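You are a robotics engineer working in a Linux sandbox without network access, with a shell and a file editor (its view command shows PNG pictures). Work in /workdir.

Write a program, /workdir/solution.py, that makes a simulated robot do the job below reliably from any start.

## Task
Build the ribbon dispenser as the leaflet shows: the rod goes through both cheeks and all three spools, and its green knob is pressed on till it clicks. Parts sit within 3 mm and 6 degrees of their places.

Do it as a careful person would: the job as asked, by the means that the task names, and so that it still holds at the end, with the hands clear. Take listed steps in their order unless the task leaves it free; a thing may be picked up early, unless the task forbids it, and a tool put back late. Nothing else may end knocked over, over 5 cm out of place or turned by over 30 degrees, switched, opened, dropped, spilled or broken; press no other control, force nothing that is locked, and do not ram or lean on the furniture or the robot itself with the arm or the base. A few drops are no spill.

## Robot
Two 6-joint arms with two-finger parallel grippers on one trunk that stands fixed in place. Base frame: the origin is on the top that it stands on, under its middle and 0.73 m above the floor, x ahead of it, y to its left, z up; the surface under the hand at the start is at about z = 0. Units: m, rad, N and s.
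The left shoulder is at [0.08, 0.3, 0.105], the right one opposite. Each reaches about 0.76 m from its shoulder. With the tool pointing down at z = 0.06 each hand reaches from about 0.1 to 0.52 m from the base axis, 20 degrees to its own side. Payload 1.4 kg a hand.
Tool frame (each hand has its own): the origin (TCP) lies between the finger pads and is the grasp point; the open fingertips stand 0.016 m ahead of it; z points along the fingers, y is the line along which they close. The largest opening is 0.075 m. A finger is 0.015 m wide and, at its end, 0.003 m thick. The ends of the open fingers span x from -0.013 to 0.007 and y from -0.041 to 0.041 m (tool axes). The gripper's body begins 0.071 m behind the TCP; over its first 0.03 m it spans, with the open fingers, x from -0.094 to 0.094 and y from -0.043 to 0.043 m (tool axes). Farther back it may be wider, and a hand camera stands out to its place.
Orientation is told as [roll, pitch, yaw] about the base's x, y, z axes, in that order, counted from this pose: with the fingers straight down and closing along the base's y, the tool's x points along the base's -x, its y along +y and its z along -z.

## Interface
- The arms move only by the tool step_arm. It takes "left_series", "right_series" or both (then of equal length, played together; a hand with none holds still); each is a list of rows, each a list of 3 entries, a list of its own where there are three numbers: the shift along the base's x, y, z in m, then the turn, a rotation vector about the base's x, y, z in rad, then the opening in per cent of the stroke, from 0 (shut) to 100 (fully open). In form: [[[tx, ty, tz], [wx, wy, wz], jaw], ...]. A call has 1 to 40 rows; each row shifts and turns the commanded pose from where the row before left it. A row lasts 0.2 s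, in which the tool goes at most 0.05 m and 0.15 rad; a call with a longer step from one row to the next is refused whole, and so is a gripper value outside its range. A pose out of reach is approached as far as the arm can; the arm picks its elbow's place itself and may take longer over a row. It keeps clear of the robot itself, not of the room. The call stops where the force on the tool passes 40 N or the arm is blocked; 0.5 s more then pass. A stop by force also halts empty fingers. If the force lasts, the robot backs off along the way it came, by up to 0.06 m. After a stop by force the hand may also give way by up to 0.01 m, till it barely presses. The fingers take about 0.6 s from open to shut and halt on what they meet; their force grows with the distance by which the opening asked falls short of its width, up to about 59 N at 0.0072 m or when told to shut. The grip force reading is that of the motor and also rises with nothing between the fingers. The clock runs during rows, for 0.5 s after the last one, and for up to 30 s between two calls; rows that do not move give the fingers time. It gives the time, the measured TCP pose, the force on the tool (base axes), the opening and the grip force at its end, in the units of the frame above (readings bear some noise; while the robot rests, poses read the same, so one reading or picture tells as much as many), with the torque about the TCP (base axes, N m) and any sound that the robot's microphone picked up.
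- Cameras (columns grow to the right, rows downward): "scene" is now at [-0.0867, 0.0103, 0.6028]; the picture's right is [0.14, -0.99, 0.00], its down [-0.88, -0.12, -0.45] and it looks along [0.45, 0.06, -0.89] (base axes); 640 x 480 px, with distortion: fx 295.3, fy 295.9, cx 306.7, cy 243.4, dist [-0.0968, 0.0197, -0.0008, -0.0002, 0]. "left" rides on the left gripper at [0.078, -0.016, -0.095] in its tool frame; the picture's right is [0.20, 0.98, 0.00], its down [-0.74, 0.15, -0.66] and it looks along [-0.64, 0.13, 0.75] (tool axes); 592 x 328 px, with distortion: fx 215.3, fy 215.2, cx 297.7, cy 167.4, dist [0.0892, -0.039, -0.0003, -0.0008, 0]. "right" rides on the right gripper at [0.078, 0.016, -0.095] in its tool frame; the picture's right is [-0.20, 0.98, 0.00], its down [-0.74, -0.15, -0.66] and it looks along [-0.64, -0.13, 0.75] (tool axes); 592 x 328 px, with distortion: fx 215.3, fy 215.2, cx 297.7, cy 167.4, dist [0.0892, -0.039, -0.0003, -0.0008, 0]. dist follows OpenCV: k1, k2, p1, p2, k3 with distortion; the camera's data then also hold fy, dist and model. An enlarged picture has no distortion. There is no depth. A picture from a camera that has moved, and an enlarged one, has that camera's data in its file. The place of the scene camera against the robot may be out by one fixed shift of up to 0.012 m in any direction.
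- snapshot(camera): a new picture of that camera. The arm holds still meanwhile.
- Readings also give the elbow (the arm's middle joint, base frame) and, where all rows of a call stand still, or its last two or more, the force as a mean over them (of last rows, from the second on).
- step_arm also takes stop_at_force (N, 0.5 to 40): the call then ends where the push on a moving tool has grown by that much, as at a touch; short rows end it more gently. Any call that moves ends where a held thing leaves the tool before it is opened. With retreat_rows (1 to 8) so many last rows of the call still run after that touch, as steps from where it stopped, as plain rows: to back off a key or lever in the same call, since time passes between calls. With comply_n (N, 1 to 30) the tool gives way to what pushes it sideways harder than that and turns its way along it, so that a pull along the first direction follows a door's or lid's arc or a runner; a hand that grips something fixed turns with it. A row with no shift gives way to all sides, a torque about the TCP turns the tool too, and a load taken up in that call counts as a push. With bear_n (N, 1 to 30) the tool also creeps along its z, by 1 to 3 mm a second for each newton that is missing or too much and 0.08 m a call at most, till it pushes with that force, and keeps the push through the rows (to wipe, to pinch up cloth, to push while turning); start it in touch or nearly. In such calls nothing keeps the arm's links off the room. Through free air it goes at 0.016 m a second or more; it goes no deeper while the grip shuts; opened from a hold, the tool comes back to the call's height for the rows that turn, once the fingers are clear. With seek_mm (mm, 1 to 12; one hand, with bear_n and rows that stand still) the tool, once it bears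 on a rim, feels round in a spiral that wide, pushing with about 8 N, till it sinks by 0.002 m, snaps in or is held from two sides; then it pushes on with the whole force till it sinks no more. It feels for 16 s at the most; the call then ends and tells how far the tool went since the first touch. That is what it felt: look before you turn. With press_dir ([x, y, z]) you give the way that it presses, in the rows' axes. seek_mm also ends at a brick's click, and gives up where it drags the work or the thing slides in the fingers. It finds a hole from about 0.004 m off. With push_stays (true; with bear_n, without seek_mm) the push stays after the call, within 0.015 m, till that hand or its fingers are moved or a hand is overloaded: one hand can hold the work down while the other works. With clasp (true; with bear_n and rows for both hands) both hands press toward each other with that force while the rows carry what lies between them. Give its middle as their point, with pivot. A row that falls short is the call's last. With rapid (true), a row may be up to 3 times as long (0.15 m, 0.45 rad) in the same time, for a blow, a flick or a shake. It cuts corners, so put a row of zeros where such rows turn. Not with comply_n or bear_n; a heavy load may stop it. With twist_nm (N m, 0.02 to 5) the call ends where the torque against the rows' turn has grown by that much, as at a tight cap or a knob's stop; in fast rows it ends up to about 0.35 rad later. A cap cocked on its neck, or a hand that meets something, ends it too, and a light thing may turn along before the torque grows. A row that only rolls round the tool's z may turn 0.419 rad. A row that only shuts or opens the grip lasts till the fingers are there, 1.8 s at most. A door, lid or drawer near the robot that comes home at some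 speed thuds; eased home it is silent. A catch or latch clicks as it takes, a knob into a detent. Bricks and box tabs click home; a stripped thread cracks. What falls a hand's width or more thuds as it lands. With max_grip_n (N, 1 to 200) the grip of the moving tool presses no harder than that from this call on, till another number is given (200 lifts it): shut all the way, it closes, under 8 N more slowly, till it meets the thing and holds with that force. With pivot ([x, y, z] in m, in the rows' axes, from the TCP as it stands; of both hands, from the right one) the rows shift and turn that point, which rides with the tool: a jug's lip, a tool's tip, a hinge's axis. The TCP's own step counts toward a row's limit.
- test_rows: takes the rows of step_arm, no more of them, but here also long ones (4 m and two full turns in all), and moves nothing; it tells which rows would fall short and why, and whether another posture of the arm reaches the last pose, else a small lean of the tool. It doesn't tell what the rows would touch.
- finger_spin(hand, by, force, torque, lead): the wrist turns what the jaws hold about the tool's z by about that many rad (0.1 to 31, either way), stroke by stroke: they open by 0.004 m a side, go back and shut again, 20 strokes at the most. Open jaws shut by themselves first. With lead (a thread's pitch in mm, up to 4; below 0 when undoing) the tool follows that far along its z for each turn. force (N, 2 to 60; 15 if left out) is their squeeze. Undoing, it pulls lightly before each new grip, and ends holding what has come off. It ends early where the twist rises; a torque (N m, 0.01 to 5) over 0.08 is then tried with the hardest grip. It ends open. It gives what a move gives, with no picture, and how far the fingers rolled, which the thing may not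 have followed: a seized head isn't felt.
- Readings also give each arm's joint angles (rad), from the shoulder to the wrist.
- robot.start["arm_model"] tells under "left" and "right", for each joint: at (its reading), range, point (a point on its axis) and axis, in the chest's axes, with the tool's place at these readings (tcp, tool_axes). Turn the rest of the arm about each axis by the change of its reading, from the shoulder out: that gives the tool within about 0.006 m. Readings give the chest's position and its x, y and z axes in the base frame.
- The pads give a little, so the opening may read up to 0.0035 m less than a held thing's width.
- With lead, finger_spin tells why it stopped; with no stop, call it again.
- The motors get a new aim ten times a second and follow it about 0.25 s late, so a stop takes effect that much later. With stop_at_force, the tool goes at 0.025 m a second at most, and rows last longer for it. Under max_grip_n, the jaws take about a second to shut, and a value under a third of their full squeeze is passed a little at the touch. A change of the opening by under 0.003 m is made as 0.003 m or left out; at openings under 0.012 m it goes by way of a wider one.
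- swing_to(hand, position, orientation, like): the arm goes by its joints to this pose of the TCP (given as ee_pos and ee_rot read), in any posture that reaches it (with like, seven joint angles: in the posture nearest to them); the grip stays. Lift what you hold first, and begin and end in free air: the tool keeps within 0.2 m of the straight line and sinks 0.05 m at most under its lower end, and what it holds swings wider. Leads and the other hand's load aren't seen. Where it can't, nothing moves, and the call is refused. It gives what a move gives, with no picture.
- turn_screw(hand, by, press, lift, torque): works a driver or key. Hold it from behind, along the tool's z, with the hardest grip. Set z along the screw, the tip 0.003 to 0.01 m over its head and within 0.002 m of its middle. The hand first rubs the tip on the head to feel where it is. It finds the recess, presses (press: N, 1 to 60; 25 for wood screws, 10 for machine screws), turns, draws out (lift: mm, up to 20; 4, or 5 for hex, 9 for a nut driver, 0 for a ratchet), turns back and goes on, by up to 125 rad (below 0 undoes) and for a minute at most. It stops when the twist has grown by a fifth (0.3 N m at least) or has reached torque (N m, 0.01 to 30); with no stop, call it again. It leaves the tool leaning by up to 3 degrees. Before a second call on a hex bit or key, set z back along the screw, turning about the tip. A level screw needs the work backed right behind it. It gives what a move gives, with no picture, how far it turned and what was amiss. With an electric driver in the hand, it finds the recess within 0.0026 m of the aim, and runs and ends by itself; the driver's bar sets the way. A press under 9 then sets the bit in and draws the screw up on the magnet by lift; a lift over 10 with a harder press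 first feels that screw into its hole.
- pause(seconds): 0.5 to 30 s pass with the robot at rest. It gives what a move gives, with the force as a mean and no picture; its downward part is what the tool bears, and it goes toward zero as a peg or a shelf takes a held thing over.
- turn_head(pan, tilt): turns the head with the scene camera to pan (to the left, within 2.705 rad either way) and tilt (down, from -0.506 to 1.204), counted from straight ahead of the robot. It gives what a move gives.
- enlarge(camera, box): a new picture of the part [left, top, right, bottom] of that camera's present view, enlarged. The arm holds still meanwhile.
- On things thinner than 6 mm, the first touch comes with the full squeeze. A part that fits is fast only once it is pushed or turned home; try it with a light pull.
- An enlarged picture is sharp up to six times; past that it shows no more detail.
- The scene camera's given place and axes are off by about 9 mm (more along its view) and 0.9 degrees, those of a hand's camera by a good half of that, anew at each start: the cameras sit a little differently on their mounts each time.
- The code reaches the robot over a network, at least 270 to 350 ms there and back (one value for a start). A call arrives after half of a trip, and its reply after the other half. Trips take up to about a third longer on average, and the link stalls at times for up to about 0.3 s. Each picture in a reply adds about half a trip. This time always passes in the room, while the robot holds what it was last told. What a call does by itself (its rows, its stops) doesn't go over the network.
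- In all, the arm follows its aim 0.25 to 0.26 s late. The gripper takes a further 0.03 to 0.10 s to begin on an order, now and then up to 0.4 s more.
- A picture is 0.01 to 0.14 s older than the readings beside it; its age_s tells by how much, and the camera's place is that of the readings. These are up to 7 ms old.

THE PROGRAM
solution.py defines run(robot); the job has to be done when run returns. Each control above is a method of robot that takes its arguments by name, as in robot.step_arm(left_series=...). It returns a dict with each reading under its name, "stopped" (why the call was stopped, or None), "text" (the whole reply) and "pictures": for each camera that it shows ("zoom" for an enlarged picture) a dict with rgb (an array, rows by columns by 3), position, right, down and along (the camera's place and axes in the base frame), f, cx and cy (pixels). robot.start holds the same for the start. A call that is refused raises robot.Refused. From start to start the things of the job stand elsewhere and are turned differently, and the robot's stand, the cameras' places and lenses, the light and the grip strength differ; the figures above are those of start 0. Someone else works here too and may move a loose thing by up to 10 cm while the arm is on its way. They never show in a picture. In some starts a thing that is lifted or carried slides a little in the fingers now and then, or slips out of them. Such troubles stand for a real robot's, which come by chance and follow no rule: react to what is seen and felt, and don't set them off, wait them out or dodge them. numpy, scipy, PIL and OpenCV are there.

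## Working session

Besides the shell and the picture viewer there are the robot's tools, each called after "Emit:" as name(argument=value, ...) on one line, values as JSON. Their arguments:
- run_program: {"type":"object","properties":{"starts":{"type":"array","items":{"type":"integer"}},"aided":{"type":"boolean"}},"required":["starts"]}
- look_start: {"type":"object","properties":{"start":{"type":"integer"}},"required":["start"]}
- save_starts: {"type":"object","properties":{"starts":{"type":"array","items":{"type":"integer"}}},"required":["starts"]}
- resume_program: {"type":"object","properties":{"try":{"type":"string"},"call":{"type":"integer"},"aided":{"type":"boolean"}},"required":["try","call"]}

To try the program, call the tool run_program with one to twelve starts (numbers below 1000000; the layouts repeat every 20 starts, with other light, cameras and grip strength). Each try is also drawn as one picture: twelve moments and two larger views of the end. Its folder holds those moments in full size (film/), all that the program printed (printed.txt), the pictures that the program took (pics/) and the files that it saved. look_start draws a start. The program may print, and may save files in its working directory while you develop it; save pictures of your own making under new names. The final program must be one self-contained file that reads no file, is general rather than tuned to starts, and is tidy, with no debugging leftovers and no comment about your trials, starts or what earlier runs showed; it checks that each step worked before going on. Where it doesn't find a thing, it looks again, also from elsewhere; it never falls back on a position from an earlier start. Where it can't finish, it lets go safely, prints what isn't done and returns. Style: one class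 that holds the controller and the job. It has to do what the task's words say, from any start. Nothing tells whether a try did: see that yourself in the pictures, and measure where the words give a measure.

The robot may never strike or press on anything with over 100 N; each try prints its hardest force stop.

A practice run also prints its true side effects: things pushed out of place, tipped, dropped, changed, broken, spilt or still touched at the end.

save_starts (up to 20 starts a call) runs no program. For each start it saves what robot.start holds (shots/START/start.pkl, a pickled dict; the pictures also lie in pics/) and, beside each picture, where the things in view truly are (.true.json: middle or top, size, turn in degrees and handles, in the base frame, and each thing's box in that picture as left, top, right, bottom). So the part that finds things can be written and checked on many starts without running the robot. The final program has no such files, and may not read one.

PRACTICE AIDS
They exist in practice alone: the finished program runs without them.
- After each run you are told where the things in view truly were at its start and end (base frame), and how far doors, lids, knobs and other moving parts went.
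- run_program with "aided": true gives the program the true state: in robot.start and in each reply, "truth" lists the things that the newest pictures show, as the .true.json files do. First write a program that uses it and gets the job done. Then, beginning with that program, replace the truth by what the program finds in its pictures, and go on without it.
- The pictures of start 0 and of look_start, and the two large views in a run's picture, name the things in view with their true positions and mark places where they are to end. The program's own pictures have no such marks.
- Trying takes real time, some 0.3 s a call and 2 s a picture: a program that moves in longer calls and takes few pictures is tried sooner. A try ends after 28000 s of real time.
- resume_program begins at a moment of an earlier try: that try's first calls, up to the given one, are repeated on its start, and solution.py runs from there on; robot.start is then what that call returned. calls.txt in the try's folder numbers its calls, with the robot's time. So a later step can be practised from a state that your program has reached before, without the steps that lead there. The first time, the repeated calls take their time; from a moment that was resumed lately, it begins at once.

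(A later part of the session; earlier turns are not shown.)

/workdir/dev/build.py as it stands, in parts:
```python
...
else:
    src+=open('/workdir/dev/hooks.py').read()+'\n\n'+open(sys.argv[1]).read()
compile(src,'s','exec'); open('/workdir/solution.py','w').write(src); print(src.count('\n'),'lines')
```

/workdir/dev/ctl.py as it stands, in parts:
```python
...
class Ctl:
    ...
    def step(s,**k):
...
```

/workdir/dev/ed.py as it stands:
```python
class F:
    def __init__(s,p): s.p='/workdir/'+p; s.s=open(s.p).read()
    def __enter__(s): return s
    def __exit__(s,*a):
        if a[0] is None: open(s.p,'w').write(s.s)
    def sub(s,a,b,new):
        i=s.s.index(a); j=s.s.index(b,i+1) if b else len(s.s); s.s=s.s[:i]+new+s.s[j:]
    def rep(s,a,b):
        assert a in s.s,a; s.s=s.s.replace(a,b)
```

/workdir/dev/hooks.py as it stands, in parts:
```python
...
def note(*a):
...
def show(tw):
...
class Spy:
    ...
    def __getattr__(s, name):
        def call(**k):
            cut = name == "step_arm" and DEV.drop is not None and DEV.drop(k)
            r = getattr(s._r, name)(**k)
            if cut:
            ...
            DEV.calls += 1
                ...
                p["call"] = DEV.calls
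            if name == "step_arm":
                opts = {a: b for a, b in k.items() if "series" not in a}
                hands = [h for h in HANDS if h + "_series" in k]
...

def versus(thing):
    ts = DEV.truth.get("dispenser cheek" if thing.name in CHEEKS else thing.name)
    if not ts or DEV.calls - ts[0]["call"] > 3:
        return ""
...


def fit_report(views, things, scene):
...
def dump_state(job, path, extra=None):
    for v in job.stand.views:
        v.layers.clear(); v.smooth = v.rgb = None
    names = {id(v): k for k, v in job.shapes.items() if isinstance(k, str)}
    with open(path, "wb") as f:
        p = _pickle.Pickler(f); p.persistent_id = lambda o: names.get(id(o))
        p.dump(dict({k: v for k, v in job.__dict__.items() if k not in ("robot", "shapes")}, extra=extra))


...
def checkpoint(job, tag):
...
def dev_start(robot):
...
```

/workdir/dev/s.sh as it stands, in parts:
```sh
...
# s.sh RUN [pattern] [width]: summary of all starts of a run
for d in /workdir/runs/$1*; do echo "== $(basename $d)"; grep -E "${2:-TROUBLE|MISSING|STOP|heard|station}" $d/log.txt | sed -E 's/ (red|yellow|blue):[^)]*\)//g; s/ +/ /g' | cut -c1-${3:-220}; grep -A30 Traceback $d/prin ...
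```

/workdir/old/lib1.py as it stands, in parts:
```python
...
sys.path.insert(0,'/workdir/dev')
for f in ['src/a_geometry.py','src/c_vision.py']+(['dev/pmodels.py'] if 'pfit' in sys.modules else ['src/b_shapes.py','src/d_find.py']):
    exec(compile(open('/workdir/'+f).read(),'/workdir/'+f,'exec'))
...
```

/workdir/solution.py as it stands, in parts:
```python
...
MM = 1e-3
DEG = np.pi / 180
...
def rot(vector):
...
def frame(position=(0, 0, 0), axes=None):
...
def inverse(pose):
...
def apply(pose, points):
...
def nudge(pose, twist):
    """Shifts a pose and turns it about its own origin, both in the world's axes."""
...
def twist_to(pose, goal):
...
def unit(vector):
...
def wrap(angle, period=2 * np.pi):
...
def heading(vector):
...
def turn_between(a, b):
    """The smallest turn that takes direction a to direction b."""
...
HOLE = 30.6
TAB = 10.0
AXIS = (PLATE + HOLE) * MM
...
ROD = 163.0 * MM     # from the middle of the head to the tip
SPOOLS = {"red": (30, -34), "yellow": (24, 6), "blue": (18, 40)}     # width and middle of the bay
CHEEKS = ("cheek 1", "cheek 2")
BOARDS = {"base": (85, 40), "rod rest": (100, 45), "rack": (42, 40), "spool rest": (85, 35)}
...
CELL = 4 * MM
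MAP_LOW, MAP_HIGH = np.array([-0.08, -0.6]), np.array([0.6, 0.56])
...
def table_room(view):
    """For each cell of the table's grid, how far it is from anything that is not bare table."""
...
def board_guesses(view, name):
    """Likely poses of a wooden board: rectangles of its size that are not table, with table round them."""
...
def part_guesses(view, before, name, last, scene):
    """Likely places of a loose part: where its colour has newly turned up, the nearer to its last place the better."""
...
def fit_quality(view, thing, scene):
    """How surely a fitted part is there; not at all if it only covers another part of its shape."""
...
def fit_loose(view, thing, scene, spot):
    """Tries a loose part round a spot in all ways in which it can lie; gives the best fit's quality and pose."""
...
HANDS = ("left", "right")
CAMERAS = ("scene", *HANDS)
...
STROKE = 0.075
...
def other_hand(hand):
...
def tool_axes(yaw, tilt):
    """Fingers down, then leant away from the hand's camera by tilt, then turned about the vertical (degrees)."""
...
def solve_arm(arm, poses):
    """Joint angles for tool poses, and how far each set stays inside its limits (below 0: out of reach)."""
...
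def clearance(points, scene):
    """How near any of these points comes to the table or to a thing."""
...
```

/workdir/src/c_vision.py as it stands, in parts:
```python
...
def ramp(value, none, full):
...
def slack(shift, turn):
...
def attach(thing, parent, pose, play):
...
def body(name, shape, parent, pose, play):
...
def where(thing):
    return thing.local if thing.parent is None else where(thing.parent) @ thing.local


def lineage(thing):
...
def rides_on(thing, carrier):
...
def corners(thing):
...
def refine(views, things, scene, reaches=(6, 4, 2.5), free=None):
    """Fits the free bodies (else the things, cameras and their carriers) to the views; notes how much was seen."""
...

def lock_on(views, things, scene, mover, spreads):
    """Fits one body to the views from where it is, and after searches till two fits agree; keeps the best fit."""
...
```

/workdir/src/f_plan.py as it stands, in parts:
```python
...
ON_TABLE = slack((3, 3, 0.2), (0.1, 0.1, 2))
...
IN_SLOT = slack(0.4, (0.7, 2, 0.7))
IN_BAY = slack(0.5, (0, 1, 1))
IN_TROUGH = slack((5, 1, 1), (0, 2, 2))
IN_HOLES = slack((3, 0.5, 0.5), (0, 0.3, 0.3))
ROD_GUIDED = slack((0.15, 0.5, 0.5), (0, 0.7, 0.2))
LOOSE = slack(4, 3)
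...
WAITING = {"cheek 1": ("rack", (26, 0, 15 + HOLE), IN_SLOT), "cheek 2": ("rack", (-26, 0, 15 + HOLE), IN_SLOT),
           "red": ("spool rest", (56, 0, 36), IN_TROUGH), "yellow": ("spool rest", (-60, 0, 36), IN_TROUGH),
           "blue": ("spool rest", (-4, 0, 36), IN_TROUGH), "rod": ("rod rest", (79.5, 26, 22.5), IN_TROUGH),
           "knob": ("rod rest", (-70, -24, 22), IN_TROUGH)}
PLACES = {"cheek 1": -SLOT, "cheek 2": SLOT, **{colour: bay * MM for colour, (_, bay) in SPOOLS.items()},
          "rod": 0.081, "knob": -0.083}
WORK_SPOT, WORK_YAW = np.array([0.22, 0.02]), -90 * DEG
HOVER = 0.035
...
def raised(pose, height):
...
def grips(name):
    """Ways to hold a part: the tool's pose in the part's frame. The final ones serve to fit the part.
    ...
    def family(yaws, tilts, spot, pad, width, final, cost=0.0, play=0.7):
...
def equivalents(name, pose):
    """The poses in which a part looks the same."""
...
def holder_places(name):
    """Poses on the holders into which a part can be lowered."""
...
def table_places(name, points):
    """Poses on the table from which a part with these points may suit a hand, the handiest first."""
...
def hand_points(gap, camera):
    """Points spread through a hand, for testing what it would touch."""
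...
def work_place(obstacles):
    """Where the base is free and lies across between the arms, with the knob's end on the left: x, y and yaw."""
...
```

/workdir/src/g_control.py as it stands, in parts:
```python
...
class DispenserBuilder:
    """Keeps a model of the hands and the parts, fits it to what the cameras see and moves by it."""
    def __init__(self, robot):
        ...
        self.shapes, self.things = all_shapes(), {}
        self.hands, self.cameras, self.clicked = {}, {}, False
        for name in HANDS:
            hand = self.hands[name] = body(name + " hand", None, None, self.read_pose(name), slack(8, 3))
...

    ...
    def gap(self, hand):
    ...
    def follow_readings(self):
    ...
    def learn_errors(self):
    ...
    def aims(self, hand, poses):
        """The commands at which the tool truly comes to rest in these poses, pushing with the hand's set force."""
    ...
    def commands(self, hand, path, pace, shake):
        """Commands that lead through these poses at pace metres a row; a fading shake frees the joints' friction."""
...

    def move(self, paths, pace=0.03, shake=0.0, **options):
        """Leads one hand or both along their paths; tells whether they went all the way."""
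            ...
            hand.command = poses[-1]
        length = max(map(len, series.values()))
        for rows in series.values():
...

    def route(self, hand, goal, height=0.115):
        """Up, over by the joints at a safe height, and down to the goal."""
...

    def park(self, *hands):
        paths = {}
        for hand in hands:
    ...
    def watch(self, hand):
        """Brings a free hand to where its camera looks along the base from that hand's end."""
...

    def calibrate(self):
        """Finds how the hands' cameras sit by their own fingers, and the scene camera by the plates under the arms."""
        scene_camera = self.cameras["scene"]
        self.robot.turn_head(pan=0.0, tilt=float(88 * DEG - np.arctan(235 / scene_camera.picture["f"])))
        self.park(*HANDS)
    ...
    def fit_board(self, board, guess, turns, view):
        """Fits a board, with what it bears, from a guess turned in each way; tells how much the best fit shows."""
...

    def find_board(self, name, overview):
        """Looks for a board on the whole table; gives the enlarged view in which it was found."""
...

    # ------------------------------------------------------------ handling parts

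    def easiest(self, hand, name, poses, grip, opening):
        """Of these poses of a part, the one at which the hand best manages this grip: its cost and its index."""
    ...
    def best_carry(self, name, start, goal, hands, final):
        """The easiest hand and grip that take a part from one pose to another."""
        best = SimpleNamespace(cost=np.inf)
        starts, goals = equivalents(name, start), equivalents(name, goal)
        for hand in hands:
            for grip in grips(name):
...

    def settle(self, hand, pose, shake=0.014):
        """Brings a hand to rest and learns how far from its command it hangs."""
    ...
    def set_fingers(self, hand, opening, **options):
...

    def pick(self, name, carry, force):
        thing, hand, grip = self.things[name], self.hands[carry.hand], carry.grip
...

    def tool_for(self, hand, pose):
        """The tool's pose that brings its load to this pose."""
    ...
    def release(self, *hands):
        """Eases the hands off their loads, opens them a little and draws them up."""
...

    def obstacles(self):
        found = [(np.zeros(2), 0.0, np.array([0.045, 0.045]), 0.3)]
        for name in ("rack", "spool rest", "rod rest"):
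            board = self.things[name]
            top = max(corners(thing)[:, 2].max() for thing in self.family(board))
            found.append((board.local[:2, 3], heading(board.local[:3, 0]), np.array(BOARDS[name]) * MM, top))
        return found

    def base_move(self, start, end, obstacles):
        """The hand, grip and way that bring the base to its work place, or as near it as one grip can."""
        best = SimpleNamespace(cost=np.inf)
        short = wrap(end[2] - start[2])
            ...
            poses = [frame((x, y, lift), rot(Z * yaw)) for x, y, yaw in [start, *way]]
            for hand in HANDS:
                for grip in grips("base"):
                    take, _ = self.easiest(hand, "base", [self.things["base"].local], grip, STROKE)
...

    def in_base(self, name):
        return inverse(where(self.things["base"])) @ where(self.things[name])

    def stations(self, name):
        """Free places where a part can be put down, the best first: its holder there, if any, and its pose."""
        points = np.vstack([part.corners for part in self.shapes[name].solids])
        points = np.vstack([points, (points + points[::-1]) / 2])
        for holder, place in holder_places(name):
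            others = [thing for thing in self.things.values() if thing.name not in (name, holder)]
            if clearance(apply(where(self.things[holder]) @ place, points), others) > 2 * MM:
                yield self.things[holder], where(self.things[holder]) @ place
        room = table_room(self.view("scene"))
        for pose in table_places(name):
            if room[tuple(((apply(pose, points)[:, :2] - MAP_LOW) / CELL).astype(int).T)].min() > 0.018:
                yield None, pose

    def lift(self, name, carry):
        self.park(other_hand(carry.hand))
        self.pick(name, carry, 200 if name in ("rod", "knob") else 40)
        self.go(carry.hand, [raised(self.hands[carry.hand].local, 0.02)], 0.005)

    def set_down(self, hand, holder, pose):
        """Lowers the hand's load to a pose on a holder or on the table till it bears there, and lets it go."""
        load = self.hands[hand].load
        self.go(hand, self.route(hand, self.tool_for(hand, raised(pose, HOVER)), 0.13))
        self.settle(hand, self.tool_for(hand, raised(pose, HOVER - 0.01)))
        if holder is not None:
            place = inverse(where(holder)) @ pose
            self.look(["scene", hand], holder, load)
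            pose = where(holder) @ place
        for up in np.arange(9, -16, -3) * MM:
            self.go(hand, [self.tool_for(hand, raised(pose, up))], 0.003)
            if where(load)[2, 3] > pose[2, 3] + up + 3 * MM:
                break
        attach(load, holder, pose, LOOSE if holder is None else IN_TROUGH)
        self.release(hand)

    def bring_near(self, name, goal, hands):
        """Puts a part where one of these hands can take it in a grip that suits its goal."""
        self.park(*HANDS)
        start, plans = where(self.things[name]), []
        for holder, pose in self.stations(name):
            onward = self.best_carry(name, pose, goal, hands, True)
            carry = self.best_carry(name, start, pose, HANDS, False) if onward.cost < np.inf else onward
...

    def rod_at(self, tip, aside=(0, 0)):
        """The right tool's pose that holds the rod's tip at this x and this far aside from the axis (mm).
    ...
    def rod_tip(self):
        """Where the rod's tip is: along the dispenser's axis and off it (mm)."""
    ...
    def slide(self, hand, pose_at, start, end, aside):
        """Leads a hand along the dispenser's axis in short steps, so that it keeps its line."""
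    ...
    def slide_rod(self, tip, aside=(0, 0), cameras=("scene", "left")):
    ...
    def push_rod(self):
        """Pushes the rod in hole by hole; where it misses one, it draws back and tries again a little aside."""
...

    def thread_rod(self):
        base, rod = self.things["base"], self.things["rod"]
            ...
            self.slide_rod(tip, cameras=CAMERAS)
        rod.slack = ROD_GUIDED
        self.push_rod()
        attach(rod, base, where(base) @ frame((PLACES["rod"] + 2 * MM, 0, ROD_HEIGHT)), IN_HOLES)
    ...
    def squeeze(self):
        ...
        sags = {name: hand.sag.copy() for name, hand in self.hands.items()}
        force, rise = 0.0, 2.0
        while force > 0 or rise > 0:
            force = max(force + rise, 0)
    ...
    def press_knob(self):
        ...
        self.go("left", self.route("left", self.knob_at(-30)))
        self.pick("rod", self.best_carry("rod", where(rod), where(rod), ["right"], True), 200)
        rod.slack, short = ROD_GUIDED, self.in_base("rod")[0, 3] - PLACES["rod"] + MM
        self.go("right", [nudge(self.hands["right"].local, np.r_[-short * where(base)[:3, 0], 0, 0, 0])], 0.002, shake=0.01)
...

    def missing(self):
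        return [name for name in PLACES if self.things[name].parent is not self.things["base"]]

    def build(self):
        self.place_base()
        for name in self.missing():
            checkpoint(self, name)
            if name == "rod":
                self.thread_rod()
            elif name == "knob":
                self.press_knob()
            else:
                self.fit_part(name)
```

```bash
cd /workdir && cat > /tmp/e3.py <<'EOF'
from ed import F
with F('src/g_control.py') as f:
    f.rep('''        self.hands, self.cameras, self.clicked = {}, {}, False
''', '''        self.grips = {name: grips(name) for name in ("base", *PLACES)}
        self.hands, self.cameras, self.lost, self.overview, self.clicked = {}, {}, {}, None, False
''')
    f.sub("    def move(self, paths", "        length = max(map", '''    def rows(self, hand, poses):
        steps = [twist_to(*pair).tolist() for pair in zip(poses, poses[1:] or poses)]
        return [[step[:3], step[3:], float(100 * self.hands[hand].opening / STROKE)] for step in steps]

    def move(self, paths, pace=0.03, shake=0.0, **options):
        """Leads one hand or both along their paths; tells whether they went all the way."""
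        series = {}
        for name, path in paths.items():
            poses = self.commands(name, path, pace, shake)
            series[name + "_series"], self.hands[name].command = self.rows(name, poses), poses[-1]
''')
    f.rep('''    def park(self, *hands):
''', '''    def meets_body(self, hand, goal):
        """Whether the arm would meet the robot's body at this pose, or a little nearer to its shoulder."""
        inward = unit((self.hands[hand].arm.points[0] - goal[:3, 3]) * [1, 1, 0])
        way = self.route(hand, nudge(goal, np.r_[6 * MM * inward, 0, 0, 0]))[::-2][::-1]
        rows = self.rows(hand, [self.hands[hand].command, *self.aims(hand, way)])
        return "robot's body" in self.robot.test_rows(**{hand + "_series": rows})["text"]

    def park(self, *hands):
''')
    f.rep('''    def calibrate(self):''', '''    def calibrate(self, pan):''')
    f.rep("pan=0.0, tilt", "pan=pan, tilt")
    f.sub("    def find_board(self", "    # ------------------------------------------------------------ handling parts", '''    def find_board(self, board, camera):
        """Looks for a board on the whole table; gives the enlarged view in which it was found, if any."""
        others = [where(other)[:3, 3] for other in self.things.values() if other.name in BOARDS and other is not board]
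        for guess in board_guesses(self.view(camera), board.name):
            if all(np.linalg.norm(guess[:3, 3] - other) > 0.05 for other in others):
                board.local = guess
                view = self.view(camera, np.vstack([corners(thing) for thing in self.family(board)]), 0.025)
                if self.fit_board(board, guess, (0, 90 if board.name == "rack" else 180), view) > 0.45:
                    return view
        return None

    def survey(self):
        """Finds the base and the holders with their parts, then fixes the scene camera's place by all of them."""
        self.things, views = {}, list(self.stand.views)
        for name in BOARDS:
            board = self.things[name] = body(name, self.shapes[name], None, frame(), ON_TABLE)
            for part, (holder, place, play) in WAITING.items():
                if holder == name:
                    self.things[part] = body(part, self.shapes[part], board, frame(np.array(place) * MM), play)
            views.append(self.find_board(board, "scene"))
            if views[-1] is None:
                raise RuntimeError(f"the {name} is not in sight")
        refine(views, [self.stand, *self.things.values()], self.scene(), (5, 4, 3, 2.5))
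        note(fit_report(views[2:], list(self.things.values()), self.scene()))
        for thing in [self.cameras["scene"], *(self.things[name] for name in BOARDS)]:
            thing.expected = thing.local
        self.cameras["scene"].slack, self.overview = slack(0, 0), self.view("scene")

    def look(self, cameras, root, *parts):
        """Fits a thing with all that it bears, these parts and the hands whose cameras are used to new pictures."""
        standing, scene = self.family(root), self.scene()
        things = standing + [part for part in parts if not rides_on(part, root)]
        views = [self.view(camera, np.vstack([corners(thing) for thing in things])) for camera in cameras]
        hands = [view.camera.parent for view in views if view.camera.parent is not None]
        for view in views:
            mover = view.camera.parent or root
            spreads = [3 * root.slack] * 2 if mover is root else [mover.slack / 2, mover.slack] * 3
            lock_on([view], standing, scene, mover, spreads)
            found, due = np.sum([thing.seen_by[view.camera.name] for thing in standing], 0)
            if found < 0.35 * due - 10:
                note(fit_report([view], standing, scene))
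                root.local = root.expected
                self.follow_readings()
                raise RuntimeError(f"the {root.name} is not where it was")
        for part in parts:
            lock_on(views, [part], scene, part, [width * part.slack for width in (1, 2.5, 1, 2.5, 4)])
            part.expected = part.local
        refine(views, things, scene, (4, 3, 2.5), things + hands)
        note(fit_report(views, things, scene))
        self.learn_errors()
        if root.name in BOARDS:
            root.local = frame(root.local[:3, 3] * [1, 1, 0], rot(Z * heading(root.local[:3, 0])))
        root.expected = root.local
        for part in parts:
            if is_amiss(part):
                raise RuntimeError(f"the {part.name} is not where it was")

    def lose(self, part):
        """Takes a part out of the model till it is found again."""
        self.lost.setdefault(part.name, where(part))
        attach(part, None, frame(-9 * Z), LOOSE)

    def fit_seated(self, part, camera, holder, place, play):
        """Tries a part in a seat, or shifted along it; gives the fit's quality and what the part then is attached by."""
        attach(part, holder, where(holder) @ place, play)
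        view, scene = self.view(camera, corners(part), 0.03), self.scene()
        lock_on([view], [part], scene, part, [play * [stretch, 1, 1, 1, 1, 1] for stretch in (2, 4, 4)])
        free = clearance(corners(part), [other for other in self.family(holder) if other.name in SPOOLS and other is not part])
        return fit_quality(view, part, scene) * (free > -3 * MM or part.name == "rod"), holder, where(part), play

    def find_part(self, part, camera):
        """Looks for a lost part in its seats, and wherever its colour has newly turned up; tells whether it was found."""
        (holder, place, play), base, last = WAITING[part.name], self.things["base"], self.lost[part.name]
        spots = part_guesses(self.view(camera), self.overview, part.name, last[:3, 3], self.scene())
        spots.insert(2, np.r_[last[:2, 3], 0.02])
        along = (inverse(where(base)) @ last)[0, 3] if part.name == "rod" else PLACES[part.name]
        fits = [self.fit_seated(part, camera, self.things[holder], frame(np.array(place) * MM), play),
                self.fit_seated(part, camera, base, frame((along, 0, AXIS)), SEATED[part.name])]
        note("   seats", part.name, [round(fit[0], 2) for fit in fits])
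        while spots and max(fit[0] for fit in fits) < 0.65:
            view = self.view(camera, spots[:1], 0.17 if part.name == "rod" else 0.065)
            quality, pose = fit_loose(view, part, self.scene(), spots.pop(0))
            note(fit_report([view], [part], self.scene()), quality)
            fits.append((quality - 0.03, None, pose, LOOSE))
        quality, *attachment = max(fits, key=lambda fit: fit[0])
        attach(part, *attachment)
        note("FOUND", part.name, camera, round(quality, 2), part.parent and part.parent.name, where(part)[:3, 3] / MM, where(part)[2, :3], versus(part, 99))
        if quality < 0.45:
            self.lose(part)
        return quality >= 0.45

    def lookouts(self):
        """Cameras to search with: first with the arms drawn back, then with one arm after the other over the table."""
        yield "scene"
        for name, hand in self.hands.items():
            for x, y, yaw in ((0.33, 0.16, -55), (0.36, 0.3, 0)):
                self.go(name, self.route(name, frame((x, y * hand.side, 0.15), tool_axes(yaw * hand.side, 5))), 0.04)
                yield name
            yield "scene"
            self.park(name)

    def find(self, thing):
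        finder = self.find_board if thing.name in BOARDS else self.find_part
        if not any(finder(thing, camera) for camera in self.lookouts()):
            raise RuntimeError(f"the {thing.name} is not in sight")
        self.lost.pop(thing.name, None)
        self.park(*HANDS)

    def take_stock(self):
        """Checks with the arms drawn back that everything is where it was left, and looks for what is not."""
        self.park(*HANDS)
        for root in [thing for thing in self.things.values() if thing.parent is None and thing.name not in self.lost]:
            try:
                self.look(["scene"], root)
            except RuntimeError:
                root.seen = 0.0
            if root.name in BOARDS and root.seen < 0.4:
                self.find(root)
        for name in PLACES:
            if name not in self.lost and is_amiss(self.things[name]):
                self.lose(self.things[name])
        for name in list(self.lost):
            self.find(self.things[name])
        self.overview = self.view("scene")

''')
    f.sub("    def easiest(self", "    def settle(self", '''    def easiest(self, hand, name, poses, grip, opening, room=MM / 2):
        """Of these poses of a part, the one at which the hand best manages this grip: its cost and its index."""
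        arm, tools = self.hands[hand].arm, np.array(poses) @ grip.pose
        lean, tilt = np.arcsin(np.abs(tools[:, 2, 1]).clip(0, 1)) / DEG, np.arctan2(-tools[:, 2, 0], -tools[:, 2, 2]) / DEG
        upright = np.flatnonzero((lean < (25 if len(poses) > 2 else 45)) & (np.abs(tilt) < 62))
        if not len(upright):
            return np.inf, None
        angles, margin = solve_arm(arm, [raised(tool, lift) for tool in tools[upright] for lift in (0, HOVER)])
        margin = margin.reshape(-1, 2).min(1)
        cost = np.abs(tilt[upright] - grip.tilt) / 40 + lean[upright] / 15 + 2 * ramp(margin, 0.35, 0.05) ** 2 + \\
            0.5 * ramp(angles[::2, 2], 2.2, 2.6)
        others = [thing for thing in self.things.values() if not rides_on(thing, self.things[name])] + [self.stand]
        for k in np.argsort(cost):
            if margin[k] > 0.06 and clearance(apply(tools[upright[k]], self.bulk(hand, opening)), others) > room:
                return cost[k], upright[k]
        return np.inf, None

    def bulk(self, hand, opening):
        if (hand, opening) not in self.shapes:
            self.shapes[hand, opening] = hand_points(opening, self.cameras[hand].local)
        return self.shapes[hand, opening]

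    def takes(self, name, start, hands, final):
        """The ways to take a part from this pose; where room is short, the fingers open less and may brush things."""
        starts, ways = equivalents(name, start), []
        for hand in hands:
            for grip in [grip for grip in self.grips[name] if grip.final or not final]:
                for spare, room, extra in ((22, 0.5, 0), (8, -2, 2.5)):
                    opening = min(grip.width + spare * MM, STROKE)
                    cost, first = self.easiest(hand, name, starts, grip, opening, room * MM)
                    if cost < np.inf:
                        ways.append(SimpleNamespace(cost=cost + extra + grip.cost, hand=hand, grip=grip, opening=opening,
                                                    start=starts[first], turn=inverse(start) @ starts[first]))
                        break
        return ways

    def best_carry(self, name, takes, goal):
        """Of these ways to take a part, the easiest one that also brings it to this pose, if there is one."""
        goals, carries = equivalents(name, goal), []
        for take in takes:
            cost, last = self.easiest(take.hand, name, goals, take.grip, take.grip.width + 0.005, -MM / 2)
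            if cost < np.inf:
                carries.append(SimpleNamespace(**{**vars(take), "cost": take.cost + 2 * cost, "goal": goals[last]}))
        for carry in sorted(carries, key=lambda carry: carry.cost):
            if not any(self.meets_body(carry.hand, pose @ carry.grip.pose) for pose in (carry.start, carry.goal)):
                return carry
        return None

    def holds(self, hand):
        return self.hands[hand].load is not None and self.gap(hand) > 0.4 * self.hands[hand].grip.width

    def go(self, hand, path, pace=0.03, **options):
        """Moves a hand and makes sure that it got there with its load."""
        arrived = self.move({hand: path}, pace, **options)
        if self.hands[hand].load is not None and not self.holds(hand):
            raise RuntimeError(f"the {self.hands[hand].load.name} has left the hand")
        if not arrived or path and np.linalg.norm(twist_to(self.hands[hand].local, path[-1])[:3]) > 0.02:
            raise RuntimeError(f"the {hand} hand did not get to its place")

''')
    f.sub("    def pick(self", "    def tool_for", '''    def pick(self, name, carry):
        """Takes hold of a part. A grip counts as less easy each time it is tried, so that others get their turn."""
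        thing, hand, grip = self.things[name], self.hands[carry.hand], carry.grip
        root, above = lineage(thing)[-1], 4 * MM * (name == "knob")

        def aim():
            return where(thing) @ carry.turn @ grip.pose

        hand.opening, grip.cost = STROKE, grip.cost + 0.4
        self.go(carry.hand, self.route(carry.hand, raised(aim(), HOVER + 0.015)), 0.04)
        self.settle(carry.hand, raised(aim(), HOVER + 0.015))
        self.look(["scene", carry.hand], root, *lineage(thing)[:-1])
        hand.opening = carry.opening
        self.go(carry.hand, [raised(aim(), HOVER), raised(aim(), above)], 0.006)
        self.look([carry.hand], root)
        self.go(carry.hand, [raised(aim(), above)], 0.006, shake=0.009)
        if above:
            self.set_fingers(carry.hand, grip.width + 3 * MM)
            self.go(carry.hand, [aim()], 0.002, shake=0.004)
        self.set_fingers(carry.hand, 0, max_grip_n=200 if name in ("rod", "knob") else 40)
        if abs(self.gap(carry.hand) - grip.width + MM) > 4 * MM:
            raise RuntimeError(f"the fingers missed the {name}")
        hand.load, hand.grip, hand.source = thing, grip, (thing.parent, thing.local @ carry.turn)
        held = inverse(hand.local) @ where(thing) @ carry.turn
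        held = frame(axes=turn_between((held @ grip.pose)[:3, 1], Y)) @ held
        held[1, 3] -= (held @ grip.pose)[1, 3]
        closing = np.abs(grip.pose[:3, 1]) > 0.5
        turn = np.where(closing, 2 if name == "knob" else 5, grip.play) * [name in (*CHEEKS, "base"), 1, 1]
        attach(thing, hand, hand.local @ held, slack(np.where(closing, 0.5, 3), turn))

''')
    f.sub("    def obstacles(self", "    def base_move", '''    def obstacles(self):
        """Boxes round the head's pole and round all else that stands on the table beside the base."""
        found = [(np.zeros(2), 0.0, np.array([0.045, 0.045]), 0.3)]
        for root in [thing for thing in self.things.values() if thing.parent is None and thing.name != "base"]:
            yaw = heading(root.local[:3, 0])
            points = np.vstack([corners(thing) for thing in self.family(root)]) @ rot(Z * yaw)
            low, high = points.min(0), points.max(0)
            found.append(((rot(Z * yaw) @ (low + high))[:2] / 2, yaw, (high - low)[:2] / 2, high[2]))
        return found

''')
    f.sub("            for hand in HANDS:\n                for grip in grips(\"base\")", "    def in_base", '''            for take in self.takes("base", self.things["base"].local, HANDS, True):
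                margin = np.minimum.accumulate(solve_arm(self.hands[take.hand].arm, np.array(poses) @ take.grip.pose)[1])
                stops = np.flatnonzero((margin[1:] > 0.1) & ((tops == 0) | (np.arange(len(way)) == len(way) - 1)))
                for last in stops[-1:]:
                    rest = np.abs(way[last] - way[-1]) @ [10, 10, 1]
                    take.cost = 0.2 * take.cost + 10 * (rest > 1e-6) + rest + 0.3 * abs(turn) + 20 * lift - \\
                        min(margin[last + 1], 0.4)
                    take.poses = poses[:last + 2]
                    carries.append(take)
        for carry in sorted(carries, key=lambda carry: carry.cost):
            if not self.meets_body(carry.hand, carry.start @ carry.grip.pose):
                return carry
        raise RuntimeError("the base is out of reach")

    def place_base(self):
        """Lays the base across between the arms, so that one hand can work at each of its ends."""
        base = self.things["base"]
        leeway = np.array([0.015, 0.015, 8 * DEG]) * (2 if len(self.family(base)) > 1 else 1)
        for _ in range(4):
            obstacles = self.obstacles()
            start, end = np.r_[base.local[:2, 3], heading(base.local[:3, 0])], work_place(obstacles)
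            if (np.abs(wrap(end - start)) < leeway).all():
                return
            carry = self.base_move(start, end, obstacles)
            note("base", start, end, carry.hand, carry.cost, carry.poses[-1][:3, 3])
            self.park(other_hand(carry.hand))
            self.pick("base", carry)
            down = raised(carry.poses[-1], -carry.poses[-1][2, 3])
            path = [carry.poses[0], *carry.poses[:0:-2][::-1]]
            self.go(carry.hand, [self.tool_for(carry.hand, pose) for pose in path], 0.018)
            self.go(carry.hand, [self.tool_for(carry.hand, raised(down, -2 * MM))], 0.006)
            attach(base, None, down, ON_TABLE)
            self.release(carry.hand)
            self.take_stock()
        raise RuntimeError("the base could not be brought between the arms")

''')
    f.rep('''        best = SimpleNamespace(cost=np.inf)
        short = wrap(end[2] - start[2])
''', '''        carries, short = [], wrap(end[2] - start[2])
''')
    f.sub("    def stations(self", "    def rod_at(", '''    def stations(self, name):
        """Free places where a part can be put down, the best first: the holder there, if any, and the pose on it."""
        points = np.vstack([part.corners for part in self.shapes[name].solids])
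        points = np.vstack([points, (points + points[::-1]) / 2])
        for holder, place in holder_places(name):
            others = [thing for thing in self.things.values() if thing.name not in (name, holder)]
            if clearance(apply(where(self.things[holder]) @ place, points), others) > 2 * MM:
                yield self.things[holder], place
        room = table_room(self.view("scene"))
        for pose in table_places(name, points):
            if room[tuple(((apply(pose, points)[:, :2] - MAP_LOW) / CELL).astype(int).T)].min() > 0.018:
                yield None, pose

    def lift(self, name, carry):
        note("carry", name, carry.hand, carry.cost, "grip", self.grips[name].index(carry.grip) if 0 else [g is carry.grip for g in self.grips[name]].index(True), carry.opening)
        self.park(other_hand(carry.hand))
        self.pick(name, carry)
        self.go(carry.hand, [raised(self.hands[carry.hand].local, 0.02)], 0.005)

    def set_down(self, hand, holder, place):
        """Lowers the hand's load to a place on a holder or on the table till it bears there, and lets it go."""
        load = self.hands[hand].load
        self.go(hand, self.route(hand, self.tool_for(hand, raised(where(holder) @ place, HOVER)), 0.13))
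        self.settle(hand, self.tool_for(hand, raised(where(holder) @ place, HOVER - 0.01)))
        if holder is not None:
            self.look(["scene", hand], holder, load)
        pose = where(holder) @ place
        for up in np.arange(9, -16, -3) * MM:
            self.go(hand, [self.tool_for(hand, raised(pose, up))], 0.003)
            if where(load)[2, 3] > pose[2, 3] + up + 3 * MM:
                break
        attach(load, holder, pose, LOOSE if holder is None else IN_TROUGH)
        self.release(hand)

    def bring_near(self, name, goal, hands):
        """Puts a part where one of these hands can take it in a grip that suits its goal, or else nearer to that."""
        self.park(*HANDS)
        takes, plans = self.takes(name, where(self.things[name]), HANDS, False), []
        for rank, (holder, place) in zip(range(150), self.stations(name)):
            carry = self.best_carry(name, takes, where(holder) @ place)
            if carry:
                onward = self.best_carry(name, self.takes(name, carry.goal, hands, True), goal)
                plans.append((carry.cost + (onward.cost if onward else 100) + (holder is None) + 0.02 * rank, carry, holder))
            if sum(plan[0] < 100 for plan in plans) == 10:
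                break
        if not plans:
            raise RuntimeError(f"the {name} is out of reach")
        _, carry, holder = min(plans, key=lambda plan: plan[0])
        note("station", name, carry.hand, holder and holder.name, carry.goal[:3, 3] / MM, carry.goal[:3, 0], np.sort([plan[0] for plan in plans])[:6])
        self.lift(name, carry)
        self.set_down(carry.hand, holder, inverse(where(holder)) @ carry.goal)
        self.take_stock()

    def fetch(self, name, seat, hands):
        """Picks a part up in a grip that suits this pose in the base's frame; gives the hand and the pose."""
        base = self.things["base"]
        for _ in range(3):
            carry = self.best_carry(name, self.takes(name, where(self.things[name]), hands, True), where(base) @ seat)
            if carry:
                seat = inverse(where(base)) @ carry.goal
                self.lift(name, carry)
                return carry.hand, seat
            self.bring_near(name, where(base) @ seat, hands)
        raise RuntimeError(f"the {name} cannot be taken in a grip that suits its place")

    def lower_cheek(self, hand, holder, seat):
        """Sets one corner of the tab into the slot, feeling across for it, then rights the cheek and pushes it home."""
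        corner = frame(np.array([0, 20, -HOLE - TAB]) * MM)
        goal, outward = where(holder) @ seat @ corner, np.sign(seat[0, 3] * seat[0, 0])

        def poses(*stops):
            return [self.tool_for(hand, goal @ frame(np.array([x * outward, y, z]) * MM, rot(-X * lean * DEG))
                                  @ inverse(corner)) for x, y, z, lean in stops]

        self.go(hand, poses((1.5, -3, 28, 9)), 0.005)
        for across in (0.5, -1.2, 2, -2.5):
            self.go(hand, poses((across, -3, 14, 9), (across, -3, 5.5, 9)), 0.002, shake=0.008)
            note("   corner", show(twist_to(frame(), inverse(goal) @ where(self.hands[hand].load) @ corner)))
            if (inverse(goal) @ where(self.hands[hand].load) @ corner)[2, 3] < 8 * MM:
                break
        self.go(hand, poses((0, 3.5, 6, 9), (0, 3.5, 5, 3), (0, 3, 1, 1), (0, -2, -3, -1), (0, 0, -3, 0)), 0.0015, shake=0.008)

    def insert(self, hand, holder, seat, cameras):
        """Sets a cheek into a slot or a spool into its bay, and lets it go once it is seen to sit there."""
        load = self.hands[hand].load
        self.go(hand, self.route(hand, self.tool_for(hand, raised(where(holder) @ seat, HOVER + 0.005)), 0.14))
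        if other_hand(hand) in cameras:
            self.watch(other_hand(hand))
        for _ in range(5):
            self.settle(hand, self.tool_for(hand, raised(where(holder) @ seat, HOVER)))
            self.look(cameras, holder, load)
            if load.name in CHEEKS:
                self.lower_cheek(hand, holder, seat)
            else:
                path = [self.tool_for(hand, raised(where(holder) @ seat, up * MM)) for up in (25, -2.5)]
                self.go(hand, path, 0.003, shake=0.008)
            self.go(hand, [self.hands[hand].local], 0.004)
            self.look(cameras, holder, load)
            miss = twist_to(where(holder) @ seat, where(load))
            note("SEAT", load.name, show(miss))
            if np.linalg.norm(miss[:3]) < 3 * MM and miss[2] < 1.5 * MM:
                attach(load, holder, where(holder) @ seat, SEATED[load.name])
                return self.release(hand)
        raise RuntimeError(f"the {load.name} does not go into its place")

    def fit_part(self, name):
        hand, seat = self.fetch(name, frame((PLACES[name], 0, AXIS)), HANDS)
        self.insert(hand, self.things["base"], seat, CAMERAS)

''')
    f.sub("    def thread_rod(self", "        rod.slack = ROD_GUIDED\n        self.push_rod()", '''    def rod_entered(self):
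        tip = self.rod_tip()
        return -95 < tip[0] < 72 and np.linalg.norm(tip[1:]) < 8 and self.in_base("rod")[0, 0] > 0.97

    def hold_rod(self):
        """Takes the rod by its head as it lies in the holes."""
        pose = where(self.things["rod"])
        carry = self.best_carry("rod", self.takes("rod", pose, ["right"], True), pose)
        if not carry:
            raise RuntimeError("the rod's head is out of reach")
        self.pick("rod", carry)
        self.hands["right"].roll = turn_between(self.in_base("rod")[:3, 0], X) @ self.in_base("rod")[:3, :3]

    def thread_rod(self):
        base, rod, entered = self.things["base"], self.things["rod"], self.rod_entered()
        if entered:
            self.hold_rod()
        else:
            self.hands["right"].roll = self.fetch("rod", frame((0.088 + ROD, 0, AXIS)), ["right"])[1][:3, :3]
            self.go("right", self.route("right", self.rod_at(100), 0.09))
        self.hands["left"].opening = STROKE
        beyond = frame(np.minimum(base.local[:3, 3] + [0.12, 0.02, 0.12], 0.38), tool_axes(-115, 35))
        self.go("left", self.route("left", beyond), 0.04)
        checkpoint(self, "rod held")
        for tip in [self.rod_tip()[0]] if entered else (92, 83, 75):
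            self.slide_rod(tip, cameras=CAMERAS)
''')
    f.rep('''        self.pick("rod", self.best_carry("rod", where(rod), where(rod), ["right"], True), 200)
''', '''        self.hold_rod()
''')
    f.rep('''        force, rise = 0.0, 2.0
''', '''        force, rise, self.clicked = 0.0, 2.0, False
''')
    f.sub("    def missing(self", None, '''    def missing(self):
        """The parts that are still to be fitted, in their order."""
        return [name for name in PLACES if name not in self.things or self.things[name].parent is not self.things["base"]
                or abs(self.in_base(name)[0, 3] - PLACES[name]) > 7 * MM or name == "knob" and not self.clicked]

    def build(self):
        self.place_base()
        for name in self.missing():
            checkpoint(self, name)
            if name == "rod":
                self.thread_rod()
            elif name == "knob":
                self.press_knob()
            else:
                self.fit_part(name)

    def misfits(self):
        """Measures the dispenser from above and from both ends; gives the parts that are off their places."""
        parts = [self.things[name] for name in PLACES]
        for hand in HANDS:
            self.watch(hand)
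        for part in parts:
            part.slack = slack(1.5, (2 * (part.name in CHEEKS), 2, 2))
        self.look(CAMERAS, self.things["base"])
        self.park(*HANDS)
        places = {name: self.in_base(name) for name in PLACES}
        note("FINAL", *[name + show(np.r_[place[:3, 3] - (PLACES[name], 0, AXIS), 0, place[1:3, 0]]) for name, place in places.items()])
        return [name for name, place in places.items() if is_amiss(self.things[name]) or abs(place[0, 0]) < np.cos(6 * DEG)
                or np.linalg.norm(place[:3, 3] - (PLACES[name], 0, AXIS)) > 3 * MM]

    # ------------------------------------------------------------ setbacks

    def draw_out(self, hand):
        """Draws the rod or the knob back along the dispenser's axis till it is free."""
        load, along = self.hands[hand].load, where(self.things["base"])[:3, 0]
        if load.name == "rod" and self.rod_entered():
            self.slide(hand, self.rod_at, self.rod_tip()[0], 85, (0, 0))
        elif load.name == "knob" and np.linalg.norm(self.in_base("knob")[:3, 3] - (PLACES["knob"], 0, AXIS)) < 0.025:
            self.go(hand, [nudge(self.hands[hand].local, np.r_[-0.025 * along, 0, 0, 0])], 0.002)

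    def put_back(self, hand, by_sight):
        """Returns the hand's load to where it was taken, by sight or else by touch alone."""
        load, (holder, place), base = self.hands[hand].load, self.hands[hand].source, self.things["base"]
        if load.name == "rod" and self.rod_entered() and (holder is base or not by_sight):
            attach(load, base, where(load), IN_HOLES)
            return self.release(hand)
        self.draw_out(hand)
        if load is base:
            self.go(hand, [raised(self.hands[hand].local, -where(base)[2, 3])], 0.004)
        elif not by_sight:
            self.set_down(hand, None, where(holder) @ place)
        elif holder is not None and (load.name in CHEEKS or holder is base):
            self.insert(hand, holder, place, ("scene", hand))
        else:
            self.set_down(hand, holder, place)

    def let_go(self):
        """Frees both hands after a setback; what has got away from them is marked as lost."""
        for name, hand in self.hands.items():
            hand.sag, hand.push = np.zeros(6), np.zeros(3)
            if hand.load is None and hand.local[2, 3] < 0.1:
                self.release(name)
        self.park(*[name for name, hand in self.hands.items() if hand.load is None])
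        for name, hand in self.hands.items():
            for by_sight in (True, False):
                try:
                    if hand.load is not None:
                        self.go(name, [hand.local], 0.004)
                        self.put_back(name, by_sight)
                except (RuntimeError, self.robot.Refused) as setback:
                    note("TROUBLE in put_back:", setback)
                    print(f"While putting back: {setback}.")
            if hand.load is self.things.get("base") and hand.load is not None:
                pose = where(hand.load)
                attach(hand.load, None, frame(pose[:3, 3] * [1, 1, 0], rot(Z * heading(pose[:3, 0]))), ON_TABLE)
            elif hand.load is not None:
                self.lose(hand.load)
            if hand.load is not None:
                self.release(name)
            self.park(name)

    def work(self):
        """Builds the dispenser; after each setback it frees the hands, takes stock and goes on from what it finds."""
        for attempt in range(ATTEMPTS):
            try:
                if self.overview is None:
                    self.calibrate((0.0, 0.12, -0.12)[attempt % 3])
                    self.survey()
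                else:
                    self.take_stock()
                if not self.missing():
                    misfits = self.misfits()
                    print(f"Not seen to sit right: {', '.join(misfits)}." if misfits else "The dispenser is built.")
                    return
                self.build()
            except (RuntimeError, ValueError, IndexError, self.robot.Refused) as setback:
                note("TROUBLE", repr(setback), trace_text(setback))
                checkpoint(self, "trouble")
                print(f"Setback: {setback}.")
                self.let_go()
        self.park(*HANDS)
        print(f"Not done: {', '.join(self.missing()) or 'the last check'}.")


def run(robot):
    DispenserBuilder(robot).work()
''')
with F('src/c_vision.py') as f:
    f.rep("    return thing.local if thing.parent is None else where(thing.parent) @ thing.local", "    return np.eye(4) if thing is None else where(thing.parent) @ thing.local")
    f.rep('''def lock_on(''', '''def is_amiss(thing):
    """Whether the last fit found too little of what should have shown of a thing."""
    found, due = np.sum(list(thing.seen_by.values()), 0)
    return found < 0.35 * due - 8


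def lock_on(''')
with F('src/f_plan.py') as f:
    f.rep('''WORK_SPOT, WORK_YAW''', '''SEATED = {name: IN_SLOT if name in CHEEKS else IN_BAY if name in SPOOLS else IN_HOLES for name in PLACES}
ATTEMPTS = 14
WORK_SPOT, WORK_YAW''')
with F('dev/hooks.py') as f:
    f.rep("def versus(thing):", "def trace_text(e):\n    import traceback\n    return '' if isinstance(e, RuntimeError) else traceback.format_exc()\n\n\ndef versus(thing, age=3):")
    f.rep('ts[0]["call"] > 3', 'ts[0]["call"] > age')
    f.rep('''            if name == "step_arm":
                opts''', '''            if name == "test_rows" and "every row" not in r["text"]:
                note("  test", r["text"][:200])
            if name == "step_arm":
                opts''')
    f.rep('''    names = {id(v)''', '''    if job.overview is not None:
        job.overview.layers.clear(); job.overview.smooth = None
    names = {id(v)''')
    f.rep('''if k not in ("robot", "shapes")}''', '''if k not in ("robot", "shapes") + ("overview",) * ("look" in path)}''')
    f.rep("for v in job.stand.views:", "for v in job.stand.views * (job.overview is not None):")
open('/workdir/dev/r_a.py','w').write('''ATTEMPTS = 6


def run(robot):
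    DispenserBuilder(dev_start(robot)).work()
''')
EOF
PYTHONPATH=dev python3 /tmp/e3.py && python3 dev/build.py dev/r_a.py && python3 -m pyflakes solution.py 2>&1 | head; sed -i 's/TROUBLE|MISSING|STOP|heard|station/TROUBLE|FINAL|FOUND|STOP|heard|station/' dev/s.sh
```

```text
1947 lines
python3.13: No module named pyflakes
```

Emit:
run_program(starts=[40,42,54], aided=true)

```text
start 40: the program ran to its end; ended at 709 s after 426 calls; force stops 0; side effects: none; picture: runs/030_start40/film.png
truly, at the start (base frame, m): dispenser base middle [0.227, -0.079, 0.018], turned 2.0 degrees; red ribbon spool middle [0.356, 0.065, 0.036], turned 90.0 degrees; yellow ribbon spool middle [0.357, 0.181, 0.036], turned 90.0 degrees; blue ribbon spool middle [0.357, 0.125, 0.036], turned 90.0 degrees; dispenser cheek middle [0.073, 0.086, 0.037], turned 31.0 degrees; dispenser cheek middle [0.117, 0.113, 0.037], turned 31.0 degrees; dispenser rod middle [0.279, -0.241, 0.023], turned -53.0 degrees; end knob middle [0.198, -0.208, 0.022], turned 130.0 degrees; letter l type block middle [0.27, 0.269, 0.012], turned -75.0 degrees; letter a type block middle [0.247, 0.338, 0.012], turned -71.0 degrees; dispenser leaflet middle [0.531, -0.163, 0.133], turned -88.0 degrees; rod rest middle [0.257, -0.253, 0.012], turned -56.0 degrees; letter u type block middle [0.292, 0.44, 0.012], turned -157.0 degrees; spool rest middle [0.357, 0.121, 0.009], turned -90.0 degrees; lock wedge middle [0.18, 0.265, 0.011], turned -77.0 degrees; letter t type block middle [0.167, 0.334, 0.012], turned -96.0 degrees
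truly, at the end (base frame, m): dispenser base middle [0.22, 0.023, 0.018], turned -90.0 degrees; red ribbon spool middle [0.221, 0.057, 0.048], turned 180.0 degrees; yellow ribbon spool middle [0.22, 0.017, 0.048], turned -4.0 degrees; blue ribbon spool middle [0.22, -0.017, 0.048], turned 0.0 degrees; dispenser cheek middle [0.22, -0.043, 0.04], turned -90.0 degrees; dispenser cheek middle [0.22, 0.089, 0.04], turned 90.0 degrees; dispenser rod middle [0.221, 0.017, 0.048], turned -180.0 degrees; end knob middle [0.221, 0.105, 0.048], turned 0.0 degrees; letter a type block middle [0.247, 0.338, 0.012], turned -71.0 degrees; letter u type block middle [0.292, 0.44, 0.012], turned -157.0 degrees; letter t type block middle [0.167, 0.334, 0.012], turned -96.0 degrees; lock wedge middle [0.18, 0.265, 0.011], turned -77.0 degrees; letter l type block middle [0.27, 0.269, 0.012], turned -75.0 degrees; letter h type block middle [0.293, 0.53, 0.012], turned -93.0 degrees; rod rest middle [0.257, -0.253, 0.012], turned -57.0 degrees; type leaflet middle [0.506, 0.559, 0.133], turned -87.0 degrees
The dispenser is built.

start 42: the program ran to its end; ended at 803 s after 449 calls; force stops 0; side effects: none; picture: runs/030_start42/film.png
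truly, at the start (base frame, m): dispenser base middle [0.239, 0.089, 0.018], turned 20.0 degrees; red ribbon spool middle [0.387, 0.17, 0.036], turned 92.0 degrees; yellow ribbon spool middle [0.383, 0.286, 0.036], turned 92.0 degrees; blue ribbon spool middle [0.385, 0.23, 0.036], turned 92.0 degrees; dispenser cheek middle [0.242, 0.229, 0.037], turned 22.0 degrees; dispenser cheek middle [0.29, 0.249, 0.037], turned 22.0 degrees; dispenser rod middle [0.338, -0.146, 0.023], turned -94.0 degrees; end knob middle [0.299, -0.067, 0.022], turned 89.0 degrees; spool rest middle [0.385, 0.226, 0.009], turned -88.0 degrees; letter l type block middle [0.331, 0.414, 0.012], turned -77.0 degrees; slotted rack middle [0.266, 0.239, 0.008], turned -68.0 degrees; rod rest middle [0.314, -0.14, 0.012], turned -98.0 degrees; letter a type block middle [0.309, 0.483, 0.012], turned -73.0 degrees; dispenser leaflet middle [0.556, 0.045, 0.133], turned -86.0 degrees; letter u type block middle [0.357, 0.584, 0.012], turned -159.0 degrees; letter h type block middle [0.36, 0.674, 0.012], turned -95.0 degrees
truly, at the end (base frame, m): dispenser base middle [0.212, 0.019, 0.018], turned -90.0 degrees; red ribbon spool middle [0.212, 0.053, 0.048], turned 180.0 degrees; yellow ribbon spool middle [0.212, 0.013, 0.048], turned -148.0 degrees; blue ribbon spool middle [0.212, -0.021, 0.048], turned 180.0 degrees; dispenser cheek middle [0.213, -0.047, 0.04], turned 90.0 degrees; dispenser cheek middle [0.213, 0.085, 0.04], turned 90.0 degrees; dispenser rod middle [0.213, 0.014, 0.048], turned 180.0 degrees; end knob middle [0.213, 0.102, 0.048], turned 0.0 degrees; lock wedge middle [0.241, 0.412, 0.011], turned -79.0 degrees; letter t type block middle [0.229, 0.481, 0.012],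 turned -98.0 degrees; letter l type block middle [0.331, 0.414, 0.012], turned -77.0 degrees; letter a type block middle [0.309, 0.483, 0.012], turned -73.0 degrees; slotted rack middle [0.266, 0.238, 0.008], turned -69.0 degrees; letter u type block middle [0.357, 0.584, 0.012], turned -159.0 degrees; spool rest middle [0.385, 0.226, 0.009], turned -88.0 degrees; rod rest middle [0.314, -0.14, 0.012], turned -99.0 degrees
Setback: the blue has left the hand.
While putting back: the blue has left the hand.
While putting back: the blue has left the hand.
Setback: the base is not where it was.
The dispenser is built.

start 54: the program ran to its end; ended at 621 s after 398 calls; force stops 0; side effects: none; picture: runs/030_start54/film.png
truly, at the start (base frame, m): dispenser base middle [0.133, -0.03, 0.018], turned 105.0 degrees; red ribbon spool middle [0.331, 0.109, 0.036], turned 82.0 degrees; yellow ribbon spool middle [0.346, 0.224, 0.036], turned 82.0 degrees; blue ribbon spool middle [0.339, 0.169, 0.036], turned 82.0 degrees; dispenser cheek middle [0.133, 0.202, 0.037], turned -29.0 degrees; dispenser cheek middle [0.179, 0.177, 0.037], turned -29.0 degrees; dispenser rod middle [0.284, -0.299, 0.023], turned -73.0 degrees; end knob middle [0.219, -0.239, 0.022], turned 110.0 degrees; letter l type block middle [0.295, 0.326, 0.012], turned -75.0 degrees; spool rest middle [0.338, 0.165, 0.009], turned -98.0 degrees; rod rest middle [0.259, -0.302, 0.012], turned -76.0 degrees; letter a type block middle [0.271, 0.395, 0.012], turned -71.0 degrees; lock wedge middle [0.205, 0.321, 0.011], turned -77.0 degrees; letter u type block middle [0.316, 0.497, 0.012], turned -157.0 degrees; dispenser leaflet middle [0.546, -0.081, 0.133], turned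 -91.0 degrees; slotted rack middle [0.156, 0.189, 0.008], turned -119.0 degrees
truly, at the end (base frame, m): dispenser base middle [0.222, 0.023, 0.018], turned -89.0 degrees; red ribbon spool middle [0.222, 0.058, 0.048], turned -109.0 degrees; yellow ribbon spool middle [0.222, 0.018, 0.048], turned -179.0 degrees; blue ribbon spool middle [0.223, -0.017, 0.048], turned 1.0 degrees; dispenser cheek middle [0.221, 0.089, 0.04], turned -89.0 degrees; dispenser cheek middle [0.224, -0.043, 0.04], turned 92.0 degrees; dispenser rod middle [0.328, -0.081, 0.009], turned -6.0 degrees; end knob middle [0.219, -0.239, 0.022], turned 32.0 degrees; letter t type block middle [0.191, 0.39, 0.012], turned -96.0 degrees; letter a type block middle [0.271, 0.395, 0.012], turned -71.0 degrees; lock wedge middle [0.205, 0.321, 0.011], turned -77.0 degrees; letter l type block middle [0.295, 0.326, 0.012], turned -75.0 degrees; rod rest middle [0.258, -0.302, 0.012], turned -77.0 degrees; letter u type block middle [0.316, 0.497, 0.012], turned -157.0 degrees; letter h type block middle [0.316, 0.587, 0.012], turned -93.0 degrees; slotted rack middle [0.143, 0.199, 0.008], turned -121.0 degrees
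Setback: the rack is not where it was.
Setback: the fingers missed the cheek 1.
Setback: the right hand did not get to its place.
Setback: the fingers missed the cheek 1.
Setback: the right hand did not get to its place.
Setback: the fingers missed the rod.
Not done: rod, knob.
```

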